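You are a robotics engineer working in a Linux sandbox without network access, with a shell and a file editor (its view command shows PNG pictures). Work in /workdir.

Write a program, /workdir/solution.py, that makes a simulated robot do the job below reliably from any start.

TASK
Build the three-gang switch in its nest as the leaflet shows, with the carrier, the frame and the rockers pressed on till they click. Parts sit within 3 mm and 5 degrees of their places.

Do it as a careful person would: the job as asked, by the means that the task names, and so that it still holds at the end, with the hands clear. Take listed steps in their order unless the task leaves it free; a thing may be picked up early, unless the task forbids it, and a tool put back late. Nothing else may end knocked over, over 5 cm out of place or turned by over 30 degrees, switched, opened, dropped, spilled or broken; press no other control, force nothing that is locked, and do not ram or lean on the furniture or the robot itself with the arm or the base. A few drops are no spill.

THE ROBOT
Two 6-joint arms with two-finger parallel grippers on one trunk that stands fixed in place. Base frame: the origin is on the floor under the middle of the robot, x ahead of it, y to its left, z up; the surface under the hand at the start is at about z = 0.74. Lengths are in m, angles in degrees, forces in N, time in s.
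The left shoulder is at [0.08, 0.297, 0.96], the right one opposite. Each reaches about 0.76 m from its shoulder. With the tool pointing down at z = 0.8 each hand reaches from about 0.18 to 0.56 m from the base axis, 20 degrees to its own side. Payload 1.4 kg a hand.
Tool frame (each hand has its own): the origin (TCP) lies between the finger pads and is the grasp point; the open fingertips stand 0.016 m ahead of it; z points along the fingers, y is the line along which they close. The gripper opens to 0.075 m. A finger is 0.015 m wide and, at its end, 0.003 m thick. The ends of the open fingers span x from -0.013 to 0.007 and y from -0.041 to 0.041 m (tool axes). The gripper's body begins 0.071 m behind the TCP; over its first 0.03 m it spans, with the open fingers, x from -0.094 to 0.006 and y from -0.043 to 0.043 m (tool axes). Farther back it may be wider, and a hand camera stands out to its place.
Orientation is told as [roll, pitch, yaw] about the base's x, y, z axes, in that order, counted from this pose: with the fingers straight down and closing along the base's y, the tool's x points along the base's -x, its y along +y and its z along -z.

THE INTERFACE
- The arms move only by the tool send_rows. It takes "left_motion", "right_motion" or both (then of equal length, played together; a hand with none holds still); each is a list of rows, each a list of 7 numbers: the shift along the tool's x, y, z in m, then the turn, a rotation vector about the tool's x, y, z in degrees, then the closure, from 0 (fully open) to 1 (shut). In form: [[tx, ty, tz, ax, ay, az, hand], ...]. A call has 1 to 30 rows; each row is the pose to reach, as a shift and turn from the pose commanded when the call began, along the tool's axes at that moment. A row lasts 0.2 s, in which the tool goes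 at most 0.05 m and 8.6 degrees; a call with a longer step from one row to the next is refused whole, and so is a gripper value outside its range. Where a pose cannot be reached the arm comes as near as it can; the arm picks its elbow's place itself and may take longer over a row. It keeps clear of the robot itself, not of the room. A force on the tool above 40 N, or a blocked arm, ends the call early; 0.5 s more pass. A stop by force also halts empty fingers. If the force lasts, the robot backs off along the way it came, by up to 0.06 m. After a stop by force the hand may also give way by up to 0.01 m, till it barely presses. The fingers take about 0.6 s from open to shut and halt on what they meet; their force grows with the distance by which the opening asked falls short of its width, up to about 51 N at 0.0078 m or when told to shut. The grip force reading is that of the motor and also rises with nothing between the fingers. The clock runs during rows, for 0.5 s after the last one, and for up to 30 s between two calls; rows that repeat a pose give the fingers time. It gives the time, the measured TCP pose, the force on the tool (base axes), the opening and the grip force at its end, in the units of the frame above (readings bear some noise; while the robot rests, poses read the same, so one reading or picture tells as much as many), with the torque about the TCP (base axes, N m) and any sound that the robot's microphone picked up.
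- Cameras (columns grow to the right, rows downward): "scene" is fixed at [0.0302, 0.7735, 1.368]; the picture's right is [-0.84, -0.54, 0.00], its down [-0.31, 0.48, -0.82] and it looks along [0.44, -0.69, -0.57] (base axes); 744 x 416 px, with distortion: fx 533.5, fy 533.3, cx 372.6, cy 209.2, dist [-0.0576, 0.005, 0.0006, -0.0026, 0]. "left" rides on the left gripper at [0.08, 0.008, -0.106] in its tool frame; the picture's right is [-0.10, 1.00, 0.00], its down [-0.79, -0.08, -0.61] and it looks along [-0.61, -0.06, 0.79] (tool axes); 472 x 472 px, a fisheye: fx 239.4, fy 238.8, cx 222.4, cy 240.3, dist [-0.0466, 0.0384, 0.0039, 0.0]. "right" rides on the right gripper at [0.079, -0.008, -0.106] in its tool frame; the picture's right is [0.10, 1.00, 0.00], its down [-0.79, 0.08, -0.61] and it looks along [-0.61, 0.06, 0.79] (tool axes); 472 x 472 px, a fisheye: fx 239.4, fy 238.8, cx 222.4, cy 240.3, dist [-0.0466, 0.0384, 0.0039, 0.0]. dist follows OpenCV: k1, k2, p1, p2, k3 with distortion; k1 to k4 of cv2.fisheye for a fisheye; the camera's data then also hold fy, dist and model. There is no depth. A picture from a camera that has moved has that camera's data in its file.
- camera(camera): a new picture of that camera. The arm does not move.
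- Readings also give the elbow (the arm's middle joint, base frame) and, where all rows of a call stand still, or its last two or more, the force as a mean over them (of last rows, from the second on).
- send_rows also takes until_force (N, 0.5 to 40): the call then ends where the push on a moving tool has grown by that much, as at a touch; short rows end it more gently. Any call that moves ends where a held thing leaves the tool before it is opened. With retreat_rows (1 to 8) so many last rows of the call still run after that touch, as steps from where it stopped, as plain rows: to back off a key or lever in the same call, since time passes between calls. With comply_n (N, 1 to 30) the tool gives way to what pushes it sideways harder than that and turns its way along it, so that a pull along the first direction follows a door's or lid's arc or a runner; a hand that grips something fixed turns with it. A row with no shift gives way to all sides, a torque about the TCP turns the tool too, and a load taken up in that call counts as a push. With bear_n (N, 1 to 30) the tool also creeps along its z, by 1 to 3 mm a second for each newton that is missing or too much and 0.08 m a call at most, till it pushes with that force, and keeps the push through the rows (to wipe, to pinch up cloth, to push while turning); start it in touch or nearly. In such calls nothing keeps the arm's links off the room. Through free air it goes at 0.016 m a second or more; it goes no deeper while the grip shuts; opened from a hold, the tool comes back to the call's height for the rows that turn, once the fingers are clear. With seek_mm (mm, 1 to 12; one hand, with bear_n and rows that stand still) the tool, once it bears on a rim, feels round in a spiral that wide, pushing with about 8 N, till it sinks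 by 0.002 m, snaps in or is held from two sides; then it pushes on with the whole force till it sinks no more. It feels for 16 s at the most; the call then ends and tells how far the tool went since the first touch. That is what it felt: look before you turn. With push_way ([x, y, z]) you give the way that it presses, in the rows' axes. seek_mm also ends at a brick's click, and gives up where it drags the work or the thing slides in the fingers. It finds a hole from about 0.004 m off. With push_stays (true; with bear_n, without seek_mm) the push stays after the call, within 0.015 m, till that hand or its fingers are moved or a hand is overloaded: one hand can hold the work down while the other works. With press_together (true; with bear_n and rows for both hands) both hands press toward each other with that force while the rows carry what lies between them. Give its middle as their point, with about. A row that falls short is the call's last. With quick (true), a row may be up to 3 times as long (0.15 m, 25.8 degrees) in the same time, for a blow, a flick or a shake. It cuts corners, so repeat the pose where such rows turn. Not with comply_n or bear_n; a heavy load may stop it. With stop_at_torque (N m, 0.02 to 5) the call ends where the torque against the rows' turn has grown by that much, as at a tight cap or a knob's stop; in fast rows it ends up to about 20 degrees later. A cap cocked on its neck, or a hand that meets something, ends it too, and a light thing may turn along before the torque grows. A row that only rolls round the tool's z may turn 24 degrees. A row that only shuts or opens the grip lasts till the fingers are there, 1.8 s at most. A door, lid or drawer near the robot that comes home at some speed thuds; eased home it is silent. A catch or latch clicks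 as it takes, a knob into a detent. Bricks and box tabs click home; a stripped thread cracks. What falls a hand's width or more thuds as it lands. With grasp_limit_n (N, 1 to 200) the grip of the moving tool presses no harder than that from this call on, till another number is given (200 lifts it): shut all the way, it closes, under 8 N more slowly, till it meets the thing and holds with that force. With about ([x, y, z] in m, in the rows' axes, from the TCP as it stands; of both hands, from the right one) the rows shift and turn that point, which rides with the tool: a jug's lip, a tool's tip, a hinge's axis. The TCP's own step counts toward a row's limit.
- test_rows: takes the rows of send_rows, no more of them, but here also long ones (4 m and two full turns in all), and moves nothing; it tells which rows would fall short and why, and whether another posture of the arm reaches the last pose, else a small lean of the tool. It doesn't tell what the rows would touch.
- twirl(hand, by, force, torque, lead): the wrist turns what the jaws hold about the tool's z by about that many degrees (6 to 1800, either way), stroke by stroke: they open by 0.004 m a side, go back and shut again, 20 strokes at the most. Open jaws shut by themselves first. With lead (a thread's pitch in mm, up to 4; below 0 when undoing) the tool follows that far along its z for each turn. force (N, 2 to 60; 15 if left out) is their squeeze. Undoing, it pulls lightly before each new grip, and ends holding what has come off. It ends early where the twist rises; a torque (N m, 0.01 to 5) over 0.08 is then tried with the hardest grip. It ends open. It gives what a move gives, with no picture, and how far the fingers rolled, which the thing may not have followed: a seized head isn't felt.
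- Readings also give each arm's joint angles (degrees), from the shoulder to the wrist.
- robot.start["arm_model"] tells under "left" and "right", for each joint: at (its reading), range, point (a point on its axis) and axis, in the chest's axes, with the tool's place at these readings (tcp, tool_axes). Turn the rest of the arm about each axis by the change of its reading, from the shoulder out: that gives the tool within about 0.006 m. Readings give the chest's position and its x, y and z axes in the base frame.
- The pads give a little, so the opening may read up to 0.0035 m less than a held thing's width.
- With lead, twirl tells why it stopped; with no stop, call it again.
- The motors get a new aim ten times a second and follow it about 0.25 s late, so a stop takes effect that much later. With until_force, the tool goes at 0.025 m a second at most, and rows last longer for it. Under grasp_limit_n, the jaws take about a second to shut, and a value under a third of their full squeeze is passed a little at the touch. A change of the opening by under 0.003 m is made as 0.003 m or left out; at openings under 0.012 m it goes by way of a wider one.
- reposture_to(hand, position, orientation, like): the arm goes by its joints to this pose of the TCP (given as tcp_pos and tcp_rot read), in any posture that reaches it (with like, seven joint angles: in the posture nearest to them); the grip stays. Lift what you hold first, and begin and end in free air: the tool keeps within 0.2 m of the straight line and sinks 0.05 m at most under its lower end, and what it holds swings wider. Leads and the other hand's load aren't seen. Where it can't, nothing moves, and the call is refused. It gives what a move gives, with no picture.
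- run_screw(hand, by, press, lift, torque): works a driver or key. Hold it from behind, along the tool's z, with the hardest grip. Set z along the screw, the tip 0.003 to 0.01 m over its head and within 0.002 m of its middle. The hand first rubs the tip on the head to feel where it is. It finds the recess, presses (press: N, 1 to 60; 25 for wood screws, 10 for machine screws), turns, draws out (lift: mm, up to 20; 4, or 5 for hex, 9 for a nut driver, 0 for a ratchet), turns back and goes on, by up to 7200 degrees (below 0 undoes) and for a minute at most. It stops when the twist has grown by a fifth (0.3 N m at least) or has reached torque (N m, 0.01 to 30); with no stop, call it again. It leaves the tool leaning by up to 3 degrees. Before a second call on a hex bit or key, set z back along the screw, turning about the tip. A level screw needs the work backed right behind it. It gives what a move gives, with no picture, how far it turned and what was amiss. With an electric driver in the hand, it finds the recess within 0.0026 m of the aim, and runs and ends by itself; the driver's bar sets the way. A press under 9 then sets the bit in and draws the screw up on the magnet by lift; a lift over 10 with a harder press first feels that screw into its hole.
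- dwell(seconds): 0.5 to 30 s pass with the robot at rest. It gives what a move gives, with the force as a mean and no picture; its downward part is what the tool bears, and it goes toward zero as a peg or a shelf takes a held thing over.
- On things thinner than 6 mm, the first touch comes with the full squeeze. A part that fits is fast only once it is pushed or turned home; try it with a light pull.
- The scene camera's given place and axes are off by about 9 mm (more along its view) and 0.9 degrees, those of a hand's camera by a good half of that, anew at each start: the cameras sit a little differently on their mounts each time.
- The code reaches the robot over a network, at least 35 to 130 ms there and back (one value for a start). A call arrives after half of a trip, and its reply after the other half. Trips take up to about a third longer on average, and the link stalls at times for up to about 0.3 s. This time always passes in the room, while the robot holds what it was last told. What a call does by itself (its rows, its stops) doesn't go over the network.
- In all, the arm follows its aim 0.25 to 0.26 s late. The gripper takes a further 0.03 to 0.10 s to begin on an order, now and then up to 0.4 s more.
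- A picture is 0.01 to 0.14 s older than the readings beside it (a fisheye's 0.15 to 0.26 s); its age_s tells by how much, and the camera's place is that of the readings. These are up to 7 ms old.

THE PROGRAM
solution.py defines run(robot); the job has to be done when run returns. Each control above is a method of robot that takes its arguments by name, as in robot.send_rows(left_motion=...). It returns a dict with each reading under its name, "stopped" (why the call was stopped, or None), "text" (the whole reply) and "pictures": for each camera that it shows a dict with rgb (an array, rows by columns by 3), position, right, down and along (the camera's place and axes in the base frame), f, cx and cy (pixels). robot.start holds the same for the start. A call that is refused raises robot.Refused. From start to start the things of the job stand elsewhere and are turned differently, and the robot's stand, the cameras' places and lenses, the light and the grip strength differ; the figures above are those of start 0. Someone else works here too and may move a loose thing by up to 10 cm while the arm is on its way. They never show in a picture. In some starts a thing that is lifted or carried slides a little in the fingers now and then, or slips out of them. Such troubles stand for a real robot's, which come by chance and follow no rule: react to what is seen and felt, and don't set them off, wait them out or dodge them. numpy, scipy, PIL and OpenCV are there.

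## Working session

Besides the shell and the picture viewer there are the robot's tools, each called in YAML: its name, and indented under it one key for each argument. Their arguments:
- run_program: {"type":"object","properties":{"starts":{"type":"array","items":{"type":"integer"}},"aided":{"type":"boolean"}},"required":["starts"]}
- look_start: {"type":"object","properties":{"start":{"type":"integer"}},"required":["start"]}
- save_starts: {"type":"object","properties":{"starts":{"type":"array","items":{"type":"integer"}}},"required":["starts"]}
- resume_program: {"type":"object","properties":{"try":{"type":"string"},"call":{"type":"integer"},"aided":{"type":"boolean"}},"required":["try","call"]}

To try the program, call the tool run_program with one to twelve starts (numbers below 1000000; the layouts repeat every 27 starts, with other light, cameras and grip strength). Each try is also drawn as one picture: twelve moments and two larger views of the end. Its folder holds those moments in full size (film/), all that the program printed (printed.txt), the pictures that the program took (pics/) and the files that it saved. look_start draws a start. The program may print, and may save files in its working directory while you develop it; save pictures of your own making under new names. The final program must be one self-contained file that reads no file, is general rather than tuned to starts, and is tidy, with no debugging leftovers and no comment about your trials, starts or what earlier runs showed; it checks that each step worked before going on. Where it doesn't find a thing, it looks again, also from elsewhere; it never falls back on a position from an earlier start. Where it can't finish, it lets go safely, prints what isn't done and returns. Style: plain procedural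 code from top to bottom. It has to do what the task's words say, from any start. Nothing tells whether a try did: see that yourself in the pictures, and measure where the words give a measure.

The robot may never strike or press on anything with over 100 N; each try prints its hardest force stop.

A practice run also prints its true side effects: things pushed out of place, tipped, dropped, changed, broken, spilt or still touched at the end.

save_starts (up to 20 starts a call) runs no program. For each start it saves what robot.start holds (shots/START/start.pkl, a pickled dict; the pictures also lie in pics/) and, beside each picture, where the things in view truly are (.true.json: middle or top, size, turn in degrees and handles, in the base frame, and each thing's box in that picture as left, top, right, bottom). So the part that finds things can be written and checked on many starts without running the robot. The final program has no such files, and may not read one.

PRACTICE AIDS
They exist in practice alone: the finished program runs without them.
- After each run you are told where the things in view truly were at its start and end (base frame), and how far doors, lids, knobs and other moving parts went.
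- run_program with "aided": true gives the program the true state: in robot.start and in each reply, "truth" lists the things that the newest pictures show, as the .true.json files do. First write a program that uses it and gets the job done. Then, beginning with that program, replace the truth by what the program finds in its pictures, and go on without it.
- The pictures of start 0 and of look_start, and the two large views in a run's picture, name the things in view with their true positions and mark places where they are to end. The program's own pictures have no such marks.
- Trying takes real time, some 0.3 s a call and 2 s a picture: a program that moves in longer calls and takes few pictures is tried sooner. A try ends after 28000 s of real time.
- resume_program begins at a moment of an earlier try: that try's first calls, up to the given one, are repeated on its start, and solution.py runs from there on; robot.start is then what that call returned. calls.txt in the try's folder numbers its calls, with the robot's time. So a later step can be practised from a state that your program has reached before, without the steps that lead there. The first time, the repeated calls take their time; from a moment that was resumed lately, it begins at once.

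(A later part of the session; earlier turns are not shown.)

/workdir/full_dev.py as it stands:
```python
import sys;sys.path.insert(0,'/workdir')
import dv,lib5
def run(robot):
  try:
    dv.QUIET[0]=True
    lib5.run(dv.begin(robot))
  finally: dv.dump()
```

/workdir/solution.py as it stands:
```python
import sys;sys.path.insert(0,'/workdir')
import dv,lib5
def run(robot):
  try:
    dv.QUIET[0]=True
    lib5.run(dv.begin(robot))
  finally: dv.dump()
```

```bash
cd /workdir; cat lib4.py lib5.py
```

```text
from lib3 import *

# ---------------------------------------------------------------- pushing with soft joints

STIFFNESS = np.array([80, 80, 80, 10, 10, 10.0])
NONE, DOWNWARD = np.zeros(3), np.array([0, 0, -1.0])


def pushing(hand, T, force, at, shake):
    """The motor pose with which the tool, truly at T, presses with this force at that point."""
    q = inverse(hand, motor_pose(hand, T))[0]
    back = inv(forward(hand, q))
    torques = [(apply(forward(hand, q + step) @ back, at) - at) @ force / 1e-5 for step in np.eye(6) * 1e-5]
    return forward(hand, q - S.droop[hand] + torques / STIFFNESS + STICKING * shake)


def stroke(hand, stages, shake=0.6):
    """Go through stages, each the rows that it takes, a tool pose, a force and the point where that acts."""
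    rows = []
    for (_, A, force_a, at_a), (count, B, force_b, at_b) in zip(stages, stages[1:]):
        for share in np.arange(1, count + 1) / count:
            rows.append(pushing(hand, blend(A, B, share), force_a + share * (force_b - force_a), at_a + share * (at_b - at_a),
                                shake * (-1) ** len(rows)))
    return play(hand, rows)


def rise(hand, height):
    """Straight up from where the tool is."""
    T = where(hand)
    return play(hand, [motor_pose(hand, drawn_in(hand, shift(z=z) @ T)) for z in height * np.array([0, 0.1, 0.25, 0.45, 0.7, 1])])


def use(hand):
    """Get the other arm out of the way."""
    if S.working not in (hand, None):
        park(S.working, OPEN)
    S.working = hand


# ---------------------------------------------------------------- taking and laying down

def hand_for(at):
    return "left" if at[1] + 0.08 * SIDE.get(S.working, 0) > 0 else "right"


def look_at(hand, at, distance, aside=0, least_tilt=0):
    """A picture of a place from nearby, as steep as the arm's reach allows and, if it can, from aside."""
    use(hand)
    out = at - arm_base(hand)
    for share, tilt in itertools.product((1, 0.5, 0), range(least_tilt, 60, 4)):
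        T = lifted(viewpoint(hand, at, np.degrees(np.arctan2(out[1], out[0])) + share * aside, tilt, distance, 12), SAFE - 0.012)
        if reachable(hand, T):
            break
    travel(hand, drawn_in(hand, T), OPEN)
    return look(hand)


def still_there(part):
    """Look at a loose part from nearby, twice if it may have toppled, and note how it lies now."""
    at, distance = centre_of(part.kind, part.pose), 0.155 + norm(size_of(part.kind)) / 2
    hand = hand_for(at)
    pics = [look_at(hand, at, distance)]
    found = recognise(pics, part.kind, at, 0.012, True)
    if found.score < 0.62 or not part.upright:
        pics.append(look_at(hand, at, distance - 0.02, 50 * SIDE[hand] * np.sign(at[1] * SIDE[hand] - 0.3), 25))
        found = recognise(pics, part.kind, at, 0.02, False, rest_of(part))
    note("close", part.kind, "%.2f" % found.score, r1(at[:2], 3), "up %.1f" % found.pose[2, 2], r1(centre_of(part.kind, found.pose) - at, 3), part=(part.kind, found.pose))
    if found.score > 0.52:
        part.pose, part.upright = found.pose, found.upright
    return found.score > 0.52


def between_pads(held, grip):
    """The pose nearest to held that the pads allow: the grip's, but slid and turned in their plane."""
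    slid = held @ grip
    x, _, z = apply(slid, TIP)
    return shift(x, 0, z) @ turn("y", np.degrees(np.arctan2(slid[0, 2], slid[2, 2]))) @ shift(*-TIP) @ inv(grip)


def fit_held(pic, kind, held, spread):
    """Fit the part in the hand; spread counts about and along level axes at the fingertips."""
    down = pic["pose"][2, :3] @ S.mount[pic["hand"]][:3, :3].T * -1
    frame = shift(*TIP) @ turn("y", np.degrees(np.arctan2(down[0], down[2])))
    views = [(pic, S.mount[pic["hand"]], MODELS[kind], covered_in(pic))]
    held, edges = fit_edges(views, frame, spread, (2, 1.5, 1, 1, 0.7, 0.7), inv(frame) @ held)
    return (edges + shape_score(pic, kind, pic["pose"] @ inv(S.mount[pic["hand"]]) @ held)) / 2, held


def best_fit(fits):
    return max(fits, key=lambda fit: fit[0])


def roomy_gap(tool, gaps, things):
    """The first of the openings that leaves the hand room at this pose, else the one that leaves most."""
    gaps = np.minimum(gaps, OPEN)
    tools = np.tile(tool, (len(gaps), 1, 1))
    return gaps[np.argmax(np.minimum(np.minimum(clearance(tools, gaps, things), headroom(tools, gaps)), 2.5 * MM))]


def note_grip(hand, kind, expected, reach):
    """Fit the part between the shut fingers while it still stands on its support."""
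    pic, along = look(hand), where(hand)[:3, :3].T @ np.cross(where(hand)[:3, 1], DOWNWARD)
    score, held = best_fit(fit_held(pic, kind, shift(*along * slide * MM) @ expected, (0.25, 0.3, 0.25, 1.5, 0.5, 0.5))
                           for slide in range(-reach, reach + 1, 3))
    note("shut %.2f" % score, tw(held @ inv(expected)), part=(kind, where(hand) @ held))
    S.held = SimpleNamespace(kind=kind, pose=held, width=width(hand), corners=corners(HULLS[kind]).reshape(-1, 3))
    S.held.edges = cross_edges(pic, held)


def take(plan):
    """Grip a loose part and lift it. Returns whether it is in the hand."""
    hand, part, kind = plan.hand, plan.part, plan.part.kind
    grip, wide = grips_of(kind).poses[plan.grip], grips_of(kind).widths[plan.grip]
    least = opening(wide, plan.skew)
    gap = roomy_gap(skewed(part, plan.skew) @ grip, least + np.arange(12, -1, -3) * MM, obstacles(part))
    use(hand)
    if not travel(hand, drawn_in(hand, shift(z=0.022) @ skewed(part, plan.skew) @ grip), gap, ease=True):
        return False
    T, score = refit(look(hand), kind, part.pose)
    note("pre %.2f" % score, tw(inv(part.pose) @ T), part=(kind, T))
    if score < 0.5:
        return False
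    part.pose, part.upright = T, False
    goal, tight = skewed(part, plan.skew) @ grip, np.clip((gap - wide) / 6, 0.7 * MM, 2.5 * MM)
    if (settle(hand, shift(z=0.018) @ goal, (tight, tight, 5 * MM), gap, gap)
            and settle(hand, goal, (1.4 * MM, 1.4 * MM, 1.4 * MM), gap, max(least - 4 * MM, min(gap, wide + 7 * MM)))):
        before = where(hand)
        play(hand, [S.command[hand]] * 3, 0)
        jump = (where(hand) - before)[:3, 3]
        note("off", r1((before - goal)[:3, 3] / MM), "jump", r1(jump / MM), "w %.1f" % ((width(hand) - wide) / MM))
        if -3.8 * MM < width(hand) - wide < (0.03 if plan.skew else 1.5 * MM):
            now = shift(*jump[:2] / 2, max(jump[2], 0) / 2) @ skewed(part, plan.skew)
            note_grip(hand, kind, between_pads(inv(where(hand)) @ now, grip), 12 if plan.skew else 3)
            S.loose = without(S.loose, part)
            rise(hand, 0.035)
            return holding(hand)
        play(hand, [S.command[hand]], gap)
    rise(hand, 0.04)
    return False


def holding(hand):
    """Whether the part is still between the fingers."""
    if S.held and width(hand) < S.held.width - 2.5 * MM:
        note("DROPPED", S.held.kind, r1(where(hand)[:3, 3], 3))
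        S.held = None
    return S.held is not None


def cross_edges(pic, held):
    """The share of the held part's edges that run from finger to finger and show where they should."""
    model = MODELS[S.held.kind]
    model = picked(model, np.abs(model.ways @ held[1, :3]) > 0.9)
    _, _, _, weights, worth = match_edges(pic, inv(S.mount[pic["hand"]]) @ held, model, 0.8, covered_in(pic))
    return weights.sum() / (worth.sum() + 1e-9)


def follow(pic):
    """Follow the held part if it has slid or turned between the pads."""
    kind, now = S.held.kind, cross_edges(pic, S.held.pose)
    moved = [shift(*TIP) @ shift(z=slide * MM) @ turn("y", pitch) @ shift(*-TIP) @ S.held.pose
             for slide, pitch in itertools.product((-3, 0, 3, 6), (-8, 0, 8))]
    other, held = best_fit(fit_held(pic, kind, T, (0.2, 4, 0.2, 0.7, 0.4, 1.5)) for T in moved)
    slid = now < 0.5 * S.held.edges and cross_edges(pic, held) > now + 0.25
    note("held %.2f %.2f %.2f" % (S.held.edges, now, cross_edges(pic, held)), tw(inv(shift(*TIP)) @ held @ inv(S.held.pose) @ shift(*TIP)), "SLID" * bool(slid))
    if slid:
        S.held.pose, S.held.edges = held, cross_edges(pic, held)
    note(part=(kind, pic["pose"] @ inv(S.mount[pic["hand"]]) @ S.held.pose))


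def let_go(hand, tool):
    """Open the fingers, as far as there is room with the tool at this pose, and rise."""
    play(hand, [reading(hand)] * 2)
    play(hand, [S.command[hand]] * 3, roomy_gap(tool, S.held.width + np.array([20, 16, 13, 11, 9, 7.5, 6]) * MM, obstacles()))
    S.held = None
    rise(hand, 0.035)


def lay_down(hand, T):
    """Put the held part on the table at T."""
    travel(hand, drawn_in(hand, shift(z=0.012) @ T @ inv(S.held.pose)), ease=True)
    if not holding(hand):
        return
    follow(look(hand))
    kind, tool, at = S.held.kind, T @ inv(S.held.pose), centre_of(S.held.kind, T)
    stroke(hand, [(0, shift(z=0.012) @ tool, NONE, at), (8, tool, NONE, at), (6, shift(z=-2 * MM) @ tool, DOWNWARD, at)])
    miss = where(hand) @ S.held.pose - T
    note("laid", tw(inv(T) @ where(hand) @ S.held.pose))
    let_go(hand, tool)
    S.loose.insert(0, SimpleNamespace(kind=kind, pose=shift(*miss[:2, 3]) @ T, upright=False))


# ---------------------------------------------------------------- putting parts on their seats

def placed(model, T):
    return SimpleNamespace(**dict(vars(model), points=model.points + T[:3, 3], boxes=model.boxes + T[:3, 3]))


def nest_model():
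    return joined([EMPTY_NEST] + [placed(MODELS[kind], seat_of(kind, number)) for kind, number in S.built])


def nest_seen(pic, kind, T):
    """The nest's pose as this picture shows it, with a part at T in the way."""
    covered = covered_in(pic).astype(np.uint8)
    for box in corners(HULLS[kind] + [[-1.5 * MM], [1.5 * MM]]):
        fill(covered, pic, inv(pic["pose"]) @ T, box)
    nest, score = fit_nest(pic, inv(pic["pose"]) @ S.nest, nest_model(), 12, covered > 0)
    note("nest %.2f" % score, nest=pic["pose"] @ nest)
    return pic["pose"] @ nest if score > 0.4 else S.nest


def seat_seen(pic, seat):
    """The seat's pose in a picture, and how far the held part is from it."""
    part = where(pic["hand"]) @ S.held.pose
    seat = nest_seen(pic, S.held.kind, part) @ seat
    note("miss", tw(inv(seat) @ part), part=(S.held.kind, part))
    return seat, (inv(seat) @ part)[:3, 3]


def feel_in(hand, seat, landed):
    """Bear on the rim with the held part, circle and rock it till its chamfers take it in, and sink it."""
    fit, grip = FITS[S.held.kind], inv(S.held.pose)
    length, depth, height = np.array(fit["lead"]) * MM
    rim = seat @ shift(z=(fit["depth"] - 1) * MM + height)
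    rock_x, rock_y = np.minimum(np.degrees(0.8 * MM / np.array([depth, length])), 3)

    def stage(rows, z, down, x=0.0, y=0.0):
        T = rim @ turn("y", rock_y * x) @ turn("x", -rock_x * y) @ shift(z=z * MM - height)
        return rows, T @ grip, seat[:3, :3] @ [2.2 * x, 2.2 * y, -down], rim[:3, 3]

    stages = [stage(0, 0, 4)] if landed else [stage(0, 5, 0), stage(4, 0, 0), stage(3, 0, 4)]
    if not landed:
        move(hand, stages[0][1])
    for k in range(18):
        share = min(1, (k + 1) / 4, (18 - k) / 8)
        stages.append(stage(1, 0, 4, share * np.cos(k * np.pi / 3), share * np.sin(k * np.pi / 3)))
    return stroke(hand, stages + [stage(4, 1 - fit["depth"], 4)])


def raise_along_sight(hand, height):
    """Take the held part to be higher than was thought, at a place that looks the same to the camera."""
    sight = (centre_of(S.held.kind, S.held.pose) - S.mount[hand][:3, 3]) * [1, 0, 1]
    S.held.pose = shift(*sight * height / min(where(hand)[2, :3] @ sight, -0.5 * norm(sight))) @ S.held.pose
    note("anchored %.1f" % (height / MM))


def put_on(hand, seat):
    """Work the held part onto its seat, given in the nest's frame. Returns the seat's pose once it is on."""
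    depth, clicks = FITS[S.held.kind]["depth"] * MM, S.clicks
    for attempt in range(3):
        if not reachable(hand, S.nest @ seat @ inv(S.held.pose), 0):
            break
        travel(hand, S.nest @ shift(z=depth + 0.013) @ seat @ inv(S.held.pose), ease=True)
        if not holding(hand):
            break
        pic = look(hand)
        follow(pic)
        aim, anchored = seat_seen(pic, seat)[0], False
        for landed in (False, True, True, True):
            smooth = feel_in(hand, aim, landed)
            if not holding(hand):
                return None
            miss = seat_seen(look(hand), seat)[1]
            off, sunk = norm(miss[:2]), depth - miss[2]
            if S.clicks > clicks or (off < 3.5 * MM and sunk > (0.36 if landed and not anchored else 0.5) * depth):
                return aim
            if not smooth or sunk < -5 * MM:
                break
            if landed and not anchored and off < 1.5 * MM and abs(sunk - 0.6 * MM) > 0.8 * MM:
                raise_along_sight(hand, np.clip(sunk - 0.6 * MM, -3 * MM, 3 * MM))
                anchored = True
            aim = aim @ shift(*-miss[:2])
        rise(hand, 0.015)
    return None


def bear_down(hand, T, at, most):
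    """Press down at a point, ever harder, till something clicks."""
    clicks, stage = S.clicks, (0, T, 4 * DOWNWARD, at)
    for push in range(8, most + 1, 4):
        last, stage = stage, (4, T, push * DOWNWARD, at)
        done = stroke(hand, [last, stage], 0.4)
        note("press", push, force_of(hand), tw(inv(T) @ where(hand)), sound())
        if not done:
            return
        if S.clicks > clicks:
            break
    stroke(hand, [stage, (6, T, NONE, at)], 0)


def press_home(kind, number):
    """Press a part that lies on its seat with the fingertips."""
    top = seat_of(kind, number) @ shift(z=size_of(kind)[2] + 2 * MM)
    options = [(float(strain(hand, S.nest @ T)) + tilt / 15, hand, T) for hand, flip, tilt in itertools.product(HANDS, FLIPS, range(0, 48, 3))
               for T in [top @ flip @ aimed((0, 0, 0), 0, tilt) @ shift(*-TIP - [7 * MM * min(tilt, 9) / 9, 0, 0])]]
    _, hand, T = min(options, key=lambda option: option[0])
    use(hand)
    travel(hand, shift(z=0.015) @ S.nest @ T, FITS[kind]["press"] * MM, ease=True)
    nest = nest_seen(look(hand), kind, S.nest @ seat_of(kind, number))
    T, at = nest @ T, (nest @ top)[:3, 3]
    move(hand, shift(z=0.005) @ T)
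    stroke(hand, [(0, shift(z=0.005) @ T, NONE, at), (4, T, NONE, at), (3, T, 4 * DOWNWARD, at)])
    bear_down(hand, T, at, 36)
    rise(hand, 0.035)


@functools.cache
def skin_of(kind):
    """Points on the part's faces, away from their edges."""
    points = []
    for (low, high), axis, side in itertools.product(MODELS[kind].boxes, range(3), (-1, 1)):
        middle, half = (low + high) / 2, (high - low) / 2
        steps = [np.linspace(-1, 1, 1 + int(size / (1.5 * MM))) * max(size - 1.5 * MM, 0) for size in half]
        steps[axis] = [side * (half[axis] + 0.1 * MM)]
        points += list(middle + np.array(list(itertools.product(*steps))))
    return np.array(points)[::1 + len(points) // 1500]


def among_assembly(kind, T):
    """The part's model with all that may hide it when it is at T in the nest's frame."""
    boxes = [apply(inv(T) @ P, corners(boxes)) for P, boxes in assembly(np.eye(4))]
    boxes = [np.stack([points.min(1), points.max(1)], 1) for points in boxes]
    return SimpleNamespace(**dict(vars(MODELS[kind]), boxes=np.vstack([MODELS[kind].boxes] + boxes)))


def height_over_seat(pic, kind, number):
    """How high the part stands over its seat in this picture; endless if it is not there."""
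    seat = seat_of(kind, number)
    nest, fits = nest_seen(pic, kind, S.nest @ seat), []
    for T in (shift(z=height * MM) @ seat for height in range(-1, 12, 2)):
        model = among_assembly(kind, T)
        T, edges = fit_edges([(pic, pic["pose"], model, covered_in(pic))], nest @ T, (0.7, 0.7, 0.7, 0.3, 0.3, 1), (1.5, 1, 1, 0.7, 0.7))
        colours = colours_at(pic, T, skin_of(kind), model.boxes)
        fits.append((edges, likeness(kind, colours).sum() / (len(colours) + 1), T))
    edges, colour, T = max(fits, key=lambda fit: fit[0] + 0.5 * fit[1])
    note("after", r1([fit[0] for fit in fits], 2), "colour %.2f dots %.2f" % (colour, dots_score(pic, kind, T)), tw(inv(nest @ seat) @ T), part=(kind, T))
    return (inv(nest @ seat) @ T)[2, 3] if edges > 0.5 and colour > 0.4 else np.inf
from lib4 import *

# ---------------------------------------------------------------- the job


def search():
    """Look over the whole table again."""
    pics = []
    for hand in HANDS:
        use(hand)
        pics += overview(hand)
    survey(pics)
    note("SURVEY", [(kind, missing(kind, S.loose + S.fixtures)) for kind in COUNTS if missing(kind, S.loose + S.fixtures)])


def next_plan(kind, number):
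    """A plan for a part of this kind that has just been seen where it lies."""
    for part in [part for part in S.loose if part.kind == kind]:
        if not still_there(part):
            S.loose = without(S.loose, part)
            break
        plan = plan_for(part, number)
        if np.isfinite(plan.cost):
            return plan
    return NO_PLAN


def set_aside(hand):
    """Lay the held part on a free place."""
    part, grips = SimpleNamespace(kind=S.held.kind), grips_of(S.held.kind)
    grip = np.abs(grips.poses - inv(S.held.pose)).sum((1, 2)).argmin()
    lay_down(hand, place_for(part, np.eye(4), [(hand, grip)])[1])


def build_in(kind, number):
    """Bring a part of this kind onto its seat. Returns whether it sits there."""
    S.failed = []
    for attempt in range(10):
        if missing(kind, S.loose):
            search()
        plan = next_plan(kind, number)
        note("PLAN", kind, number, show_plan(plan))
        if plan is NO_PLAN or not np.isfinite(plan.cost):
            continue
        hand, clicks = plan.hand, S.clicks
        if not take(plan):
            S.failed.append((hand, kind, grips_of(kind).poses[plan.grip]))
            continue
        checkpoint(f"held {kind}{number}")
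        if plan.place is not None:
            lay_down(hand, plan.place)
            continue
        seat = put_on(hand, plan.seat)
        if seat is None:
            S.failed.append((hand, kind, grips_of(kind).poses[plan.grip]))
            if holding(hand):
                set_aside(hand)
            continue
        if "press" in FITS[kind] and S.clicks == clicks:
            bear_down(hand, seat @ inv(S.held.pose), seat[:3, 3], 28)
        let_go(hand, S.nest @ plan.seat @ inv(S.held.pose))
        if "press" in FITS[kind] and S.clicks == clicks:
            note("before press %.1f" % (height_over_seat(look(hand), kind, number) / MM))
            press_home(kind, number)
        height = height_over_seat(look(S.working), kind, number)
        note("RESULT", kind, number, "%.1f" % (height / MM), S.clicks - clicks)
        return height < 2.5 * MM and ("press" not in FITS[kind] or S.clicks > clicks)
    return False


def build():
    for kind in FITS:
        for number in (0, 2, 1)[:COUNTS[kind]]:
            if (kind, number) not in S.built:
                if not build_in(kind, number):
                    return
                S.built.append((kind, number))
                checkpoint(f"done {kind}{number}")


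def run(robot):
    start_up(robot)
    pics = get_ready()
    if pics:
        survey(pics, untouched=True)
        S.loose.sort(key=lambda part: -min(norm(part.pose[:3, 3] - arm_base(hand)) for hand in HANDS))
        checkpoint("ready")
        build()
    for hand in HANDS:
        park(hand, OPEN)
    left = [f"{kind} {number + 1}" for kind in FITS for number in range(COUNTS[kind]) if (kind, number) not in S.built]
    print("Not built in: " + ", ".join(left) if left else "The switch is built.")
```

```bash
cd /workdir; cp full_dev.py solution.py; python -c "import lib5,dv; print('ok')"; ls runs | tail -5; df -h . | tail -1; du -sh runs
```

```text
ok
029_start82
030_start81
030_start82
031_start81
032_start81
/dev/vda        252G  4.0G   78G   5% /
1.9G	runs
```

run_program:
  starts: [83,84,85,86]
  aided: true

```text
start 83: the program ran to its end; ended at 972 s after 379 calls; force stops 0; side effects: none; picture: runs/033_start83/film.png
truly, at the start (base frame, m): common bar middle [0.553, 0.157, 0.749], turned 162.0 degrees; neon lamp block middle [0.632, 0.235, 0.749], turned -19.0 degrees; screw terminal middle [0.539, -0.143, 0.749], turned -109.0 degrees; seesaw contact middle [0.691, -0.13, 0.749], turned 8.0 degrees; plunger toggle middle [0.616, 0.081, 0.753], turned 13.0 degrees; screw terminal middle [0.635, -0.045, 0.749], turned -168.0 degrees; seesaw contact middle [0.471, 0.194, 0.749], turned -98.0 degrees; plunger toggle middle [0.345, -0.078, 0.753], turned 72.0 degrees; screw terminal middle [0.581, -0.017, 0.749], turned -54.0 degrees; seesaw contact middle [0.384, 0.107, 0.749], turned 65.0 degrees; plunger toggle middle [0.633, 0.148, 0.753], turned 171.0 degrees; toggle carrier middle [0.552, 0.412, 0.749], turned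 -38.0 degrees; gold frame middle [0.367, -0.237, 0.744], turned -68.0 degrees; white rocker middle [0.634, -0.317, 0.746], turned 27.0 degrees; white rocker middle [0.384, 0.055, 0.746], turned -161.0 degrees; white rocker middle [0.436, -0.121, 0.746], turned -179.0 degrees
truly, at the end (base frame, m): common bar middle [0.535, 0.03, 0.763], turned 90.0 degrees; neon lamp block middle [0.632, 0.235, 0.749], turned -19.0 degrees; screw terminal middle [0.539, -0.143, 0.749], turned -109.0 degrees; seesaw contact middle [0.234, 0.034, 0.749], turned 120.0 degrees; plunger toggle middle [0.616, 0.081, 0.753], turned 13.0 degrees; screw terminal middle [0.635, -0.045, 0.749], turned -168.0 degrees; seesaw contact middle [0.517, 0.059, 0.763], turned -90.0 degrees; plunger toggle middle [0.345, -0.078, 0.753], turned 72.0 degrees; screw terminal middle [0.581, -0.017, 0.749], turned -54.0 degrees; seesaw contact middle [0.517, 0.0, 0.763], turned 90.0 degrees; plunger toggle middle [0.633, 0.148, 0.753], turned 171.0 degrees; toggle carrier middle [0.552, 0.412, 0.749], turned -38.0 degrees; gold frame middle [0.367, -0.237, 0.744], turned -68.0 degrees; white rocker middle [0.634, -0.317, 0.746], turned 27.0 degrees; white rocker middle [0.384, 0.055, 0.746], turned -161.0 degrees; white rocker middle [0.436, -0.121, 0.746], turned -179.0 degrees
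Not built in: contact 2, terminal 1, terminal 2, terminal 3, lamp 1, carrier 1, toggle 1, toggle 2, toggle 3, frame 1, rocker 1, rocker 2, rocker 3

start 84: the program ran to its end; ended at 315 s after 148 calls; force stops 0; side effects: none; picture: runs/033_start84/film.png
truly, at the start (base frame, m): common bar middle [0.637, 0.178, 0.749], turned 55.0 degrees; neon lamp block middle [0.401, 0.364, 0.749], turned -104.0 degrees; screw terminal middle [0.701, 0.189, 0.749], turned -71.0 degrees; seesaw contact middle [0.28, 0.157, 0.749], turned -72.0 degrees; plunger toggle middle [0.402, 0.053, 0.753], turned -6.0 degrees; screw terminal middle [0.588, 0.18, 0.749], turned -103.0 degrees; seesaw contact middle [0.29, 0.272, 0.749], turned 16.0 degrees; plunger toggle middle [0.398, 0.174, 0.753], turned -80.0 degrees; screw terminal middle [0.646, 0.113, 0.749], turned -33.0 degrees; seesaw contact middle [0.507, 0.266, 0.749], turned 78.0 degrees; plunger toggle middle [0.552, -0.019, 0.753], turned -6.0 degrees; toggle carrier middle [0.674, 0.531, 0.749], turned -62.0 degrees; gold frame middle [0.545, -0.348, 0.751], turned 162.0 degrees; white rocker middle [0.697, -0.122, 0.746], turned 105.0 degrees; white rocker middle [0.335, -0.108, 0.746], turned -124.0 degrees; white rocker middle [0.511, -0.364, 0.746], turned -160.0 degrees
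truly, at the end (base frame, m): common bar middle [0.535, 0.131, 0.763], turned 90.0 degrees; neon lamp block middle [0.401, 0.364, 0.749], turned -104.0 degrees; screw terminal middle [0.701, 0.189, 0.749], turned -71.0 degrees; seesaw contact middle [0.28, 0.157, 0.749], turned -72.0 degrees; plunger toggle middle [0.402, 0.053, 0.753], turned -6.0 degrees; screw terminal middle [0.588, 0.18, 0.749], turned -103.0 degrees; seesaw contact middle [0.29, 0.272, 0.749], turned 16.0 degrees; plunger toggle middle [0.398, 0.174, 0.753], turned -80.0 degrees; screw terminal middle [0.646, 0.113, 0.749], turned -33.0 degrees; seesaw contact middle [0.517, 0.161, 0.763], turned 90.0 degrees; plunger toggle middle [0.552, -0.019, 0.753], turned -6.0 degrees; toggle carrier middle [0.674, 0.531, 0.749], turned -62.0 degrees; gold frame middle [0.545, -0.348, 0.751], turned 162.0 degrees; white rocker middle [0.697, -0.122, 0.746], turned 105.0 degrees; white rocker middle [0.335, -0.108, 0.746], turned -124.0 degrees; white rocker middle [0.511, -0.364, 0.746], turned -160.0 degrees
Not built in: contact 1, contact 2, contact 3, terminal 1, terminal 2, terminal 3, lamp 1, carrier 1, toggle 1, toggle 2, toggle 3, frame 1, rocker 1, rocker 2, rocker 3

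start 85: the program ran to its end; ended at 375 s after 190 calls; force stops 0; side effects: none; picture: runs/033_start85/film.png
truly, at the start (base frame, m): common bar middle [0.449, 0.249, 0.749], turned 148.0 degrees; neon lamp block middle [0.636, 0.212, 0.749], turned 53.0 degrees; screw terminal middle [0.51, -0.217, 0.749], turned 179.0 degrees; seesaw contact middle [0.684, 0.173, 0.749], turned -12.0 degrees; plunger toggle middle [0.685, -0.286, 0.753], turned -141.0 degrees; screw terminal middle [0.339, 0.274, 0.749], turned 77.0 degrees; seesaw contact middle [0.453, 0.192, 0.749], turned 129.0 degrees; plunger toggle middle [0.701, -0.24, 0.753], turned 26.0 degrees; screw terminal middle [0.685, 0.209, 0.749], turned -57.0 degrees; seesaw contact middle [0.406, 0.128, 0.749], turned 93.0 degrees; plunger toggle middle [0.446, -0.129, 0.753], turned -16.0 degrees; toggle carrier middle [0.553, 0.289, 0.749], turned 69.0 degrees; gold frame middle [0.293, -0.22, 0.744], turned 39.0 degrees; white rocker middle [0.375, 0.054, 0.746], turned 119.0 degrees; white rocker middle [0.584, 0.159, 0.746], turned 61.0 degrees; white rocker middle [0.324, -0.02, 0.746], turned 35.0 degrees
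truly, at the end (base frame, m): common bar middle [0.535, 0.03, 0.763], turned 90.0 degrees; neon lamp block middle [0.636, 0.212, 0.749], turned 53.0 degrees; screw terminal middle [0.51, -0.217, 0.749], turned 179.0 degrees; seesaw contact middle [0.658, 0.101, 0.749], turned -12.0 degrees; plunger toggle middle [0.685, -0.286, 0.753], turned -141.0 degrees; screw terminal middle [0.339, 0.274, 0.749], turned 77.0 degrees; seesaw contact middle [0.517, 0.0, 0.763], turned 90.0 degrees; plunger toggle middle [0.701, -0.24, 0.753], turned 26.0 degrees; screw terminal middle [0.685, 0.209, 0.749], turned -57.0 degrees; seesaw contact middle [0.518, 0.06, 0.763], turned 90.0 degrees; plunger toggle middle [0.446, -0.129, 0.753], turned -16.0 degrees; toggle carrier middle [0.553, 0.289, 0.749], turned 69.0 degrees; gold frame middle [0.293, -0.22, 0.744], turned 39.0 degrees; white rocker middle [0.375, 0.054, 0.746], turned 119.0 degrees; white rocker middle [0.584, 0.159, 0.746], turned 61.0 degrees; white rocker middle [0.324, -0.02, 0.746], turned 35.0 degrees
Not built in: contact 2, contact 3, terminal 1, terminal 2, terminal 3, lamp 1, carrier 1, toggle 1, toggle 2, toggle 3, frame 1, rocker 1, rocker 2, rocker 3

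start 86: the program ran to its end; ended at 255 s after 129 calls; force stops 0; side effects: none; picture: runs/033_start86/film.png
truly, at the start (base frame, m): common bar middle [0.626, 0.14, 0.749], turned -74.0 degrees; neon lamp block middle [0.416, 0.201, 0.749], turned -175.0 degrees; screw terminal middle [0.702, 0.143, 0.749], turned 141.0 degrees; seesaw contact middle [0.527, 0.245, 0.749], turned 101.0 degrees; plunger toggle middle [0.607, -0.371, 0.753], turned 168.0 degrees; screw terminal middle [0.648, 0.229, 0.749], turned -110.0 degrees; seesaw contact middle [0.49, 0.324, 0.749], turned -153.0 degrees; plunger toggle middle [0.709, -0.172, 0.753], turned 140.0 degrees; screw terminal middle [0.483, 0.53, 0.749], turned 138.0 degrees; seesaw contact middle [0.353, 0.303, 0.749], turned 84.0 degrees; plunger toggle middle [0.679, 0.002, 0.753], turned 76.0 degrees; toggle carrier middle [0.616, 0.386, 0.749], turned -138.0 degrees; gold frame middle [0.357, -0.08, 0.751], turned -81.0 degrees; white rocker middle [0.623, 0.058, 0.746], turned 1.0 degrees; white rocker middle [0.322, 0.104, 0.746], turned 69.0 degrees; white rocker middle [0.377, -0.069, 0.746], turned 151.0 degrees
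truly, at the end (base frame, m): common bar middle [0.535, 0.081, 0.763], turned -90.0 degrees; neon lamp block middle [0.416, 0.201, 0.749], turned -175.0 degrees; screw terminal middle [0.702, 0.143, 0.749], turned 141.0 degrees; seesaw contact middle [0.517, 0.11, 0.763], turned 90.0 degrees; plunger toggle middle [0.607, -0.371, 0.753], turned 168.0 degrees; screw terminal middle [0.648, 0.229, 0.749], turned -110.0 degrees; seesaw contact middle [0.49, 0.324, 0.749], turned -153.0 degrees; plunger toggle middle [0.709, -0.172, 0.753], turned 140.0 degrees; screw terminal middle [0.483, 0.53, 0.749], turned 138.0 degrees; seesaw contact middle [0.353, 0.303, 0.749], turned 84.0 degrees; plunger toggle middle [0.679, 0.002, 0.753], turned 76.0 degrees; toggle carrier middle [0.616, 0.386, 0.749], turned -138.0 degrees; gold frame middle [0.357, -0.08, 0.751], turned -81.0 degrees; white rocker middle [0.623, 0.058, 0.746], turned 1.0 degrees; white rocker middle [0.322, 0.104, 0.746], turned 69.0 degrees; white rocker middle [0.377, -0.069, 0.746], turned 151.0 degrees
Not built in: contact 1, contact 2, contact 3, terminal 1, terminal 2, terminal 3, lamp 1, carrier 1, toggle 1, toggle 2, toggle 3, frame 1, rocker 1, rocker 2, rocker 3
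```

```bash
cd /workdir; for s in 84 86; do echo "=== $s"; grep -v "offer\|nest 0" runs/033_start$s/notes.txt | cut -c1-200 | tail -32; done
```

```text
=== 84
86/37 pre 0.85 [0.3 0.4 0.6|0.0 0.0 -0.2]
93/37 off [0.0, -0.0, 0.5] jump [-0.1, -0.0, -0.1] w -1.0
94/38 shut 0.68 [-0.4 0.1 -0.3|-0.1 -0.0 0.1]
== held bar0 call 95 t 186
96/38 REPLY left hand out of reach, approached as far as the arm can: row 20 (row 20: the arm would meet the robot's body; short by 0.004 m and 0.0 degrees)
97/39 held 0.68 0.71 0.72 [-0.1 -0.1 -0.2|-0.0 -1.8 0.0] 
98/39 REPLY left hand out of reach, approached as far as the arm can: row 1 (row 1: the arm would meet the robot's body; short by 0.024 m and 1.0 degrees)
98/39 laid [-2.5 0.6 53.7|0.5 0.5 -0.2]
109/41 rests [0.79, 0.22, 0.67]
109/41 close bar 0.75 [0.3, 0.037] up 1.0 [0.001, 0.001, 0.0]
109/41 PLAN bar 0 2.5 l sk0 way 180 tilt 15 tip [-2.7, 0.0, 12.0] 
111/42 pre 0.82 [-0.5 1.1 0.0|0.4 0.1 0.1]
115/42 off [-0.7, 0.0, 0.5] jump [-0.1, -0.0, 0.1] w -1.2
116/43 shut 0.69 [0.3 0.0 -0.3|0.0 -0.0 -0.1]
== held bar0 call 117 t 239
120/44 held 0.72 0.71 0.74 [0.3 0.1 -0.3|0.0 0.3 -0.1] 
120/44 miss [1.2 3.2 17.0|0.7 -0.1 0.1]
123/45 miss [0.4 1.5 0.7|1.0 -0.8 -0.1]
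127/46 after [0.79, 0.8, 0.67, 0.69, 0.67, 0.64, 0.62] colour 0.64 dots 0.37 [-0.2 -0.2 -0.1|0.3 -0.2 -0.3]
127/46 RESULT bar 0 -0.1 0
== done bar0 call 127 t 262
129/47 close contact 0.85 [0.514, 0.255] up 1.0 [0.0, 0.001, 0.0]
129/47 PLAN contact 0 2.2 l sk0 way -90 tilt 12 tip [0.0, 0.0, 12.0] 
131/48 pre 0.81 [-1.6 1.3 0.1|-0.0 0.0 0.5]
135/48 off [-0.3, -0.8, -0.4] jump [0.3, -0.0, -0.4] w -0.9
136/49 shut 0.71 [0.1 0.2 -0.1|-0.0 -0.0 -0.0]
== held contact0 call 137 t 288
139/50 held 0.76 0.60 0.77 [0.1 -0.0 0.2|-0.0 -5.7 -0.0] 
139/50 miss [-1.3 -0.9 24.2|0.1 -0.0 -0.0]
142/51 miss [-0.2 1.6 2.8|0.2 -0.1 -0.3]
146/52 after [0.6, 0.6, 0.58, 0.59, 0.53, 0.5, 0.49] colour 0.39 dots -0.17 [-0.1 0.1 5.7|-0.1 -0.3 0.0]
146/52 RESULT contact 0 inf 0
=== 86
11/2 mount 0.81 [0.3 0.6 -3.3|0.4 0.6 -0.0]
51/20 mount 0.80 [-1.7 3.4 -5.6|0.8 -0.6 0.1]
== ready call 82 t 129
84/36 close bar 0.73 [0.627, 0.143] up 1.0 [-0.0, 0.001, -0.0]
84/36 PLAN bar 0 5.5 l sk12 way 180 tilt 33 tip [-5.3, 0.0, 13.5] 
86/37 pre 0.76 [-4.9 -0.3 0.5|-0.1 0.5 -0.2]
95/37 off [0.7, 0.0, 0.5] jump [-0.5, -0.4, 0.4] w -1.2
96/38 shut 0.72 [4.4 0.2 -3.4|0.4 0.0 0.6]
== held bar0 call 97 t 176
99/39 held 0.63 0.55 0.54 [-0.0 -0.1 0.0|0.1 -0.2 0.0] 
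99/39 miss [1.9 1.7 20.1|0.1 -0.4 0.1]
102/40 miss [0.4 1.6 1.8|0.7 -0.2 -0.0]
106/41 after [0.75, 0.75, 0.65, 0.6, 0.56, 0.55, 0.52] colour 0.48 dots 0.27 [-0.1 -0.4 0.2|0.5 -0.3 0.1]
106/41 RESULT bar 0 0.2 0
== done bar0 call 106 t 197
108/42 close contact 0.86 [0.526, 0.252] up 1.0 [-0.001, -0.002, 0.0]
108/42 PLAN contact 0 2.3 l sk0 way -90 tilt 15 tip [0.0, 0.0, 12.0] 
110/43 pre 0.82 [-2.4 2.0 0.0|-0.0 0.1 -0.4]
116/43 off [-0.4, -0.1, 1.0] jump [0.1, 0.2, 0.1] w -1.2
117/44 shut 0.71 [-0.2 0.4 0.1|-0.0 -0.0 -0.0]
== held contact0 call 118 t 228
120/45 held 0.74 0.66 0.76 [0.3 -0.2 0.8|0.0 -12.8 -0.0] 
120/45 miss [0.6 -0.8 20.9|-0.0 -0.0 0.1]
123/46 miss [0.6 2.4 1.8|0.6 0.0 0.1]
127/47 after [0.54, 0.55, 0.55, 0.56, 0.54, 0.5, 0.5] colour 0.40 dots 0.03 [-0.2 0.1 5.6|-0.1 -0.1 0.3]
127/47 RESULT contact 0 5.6 0
```

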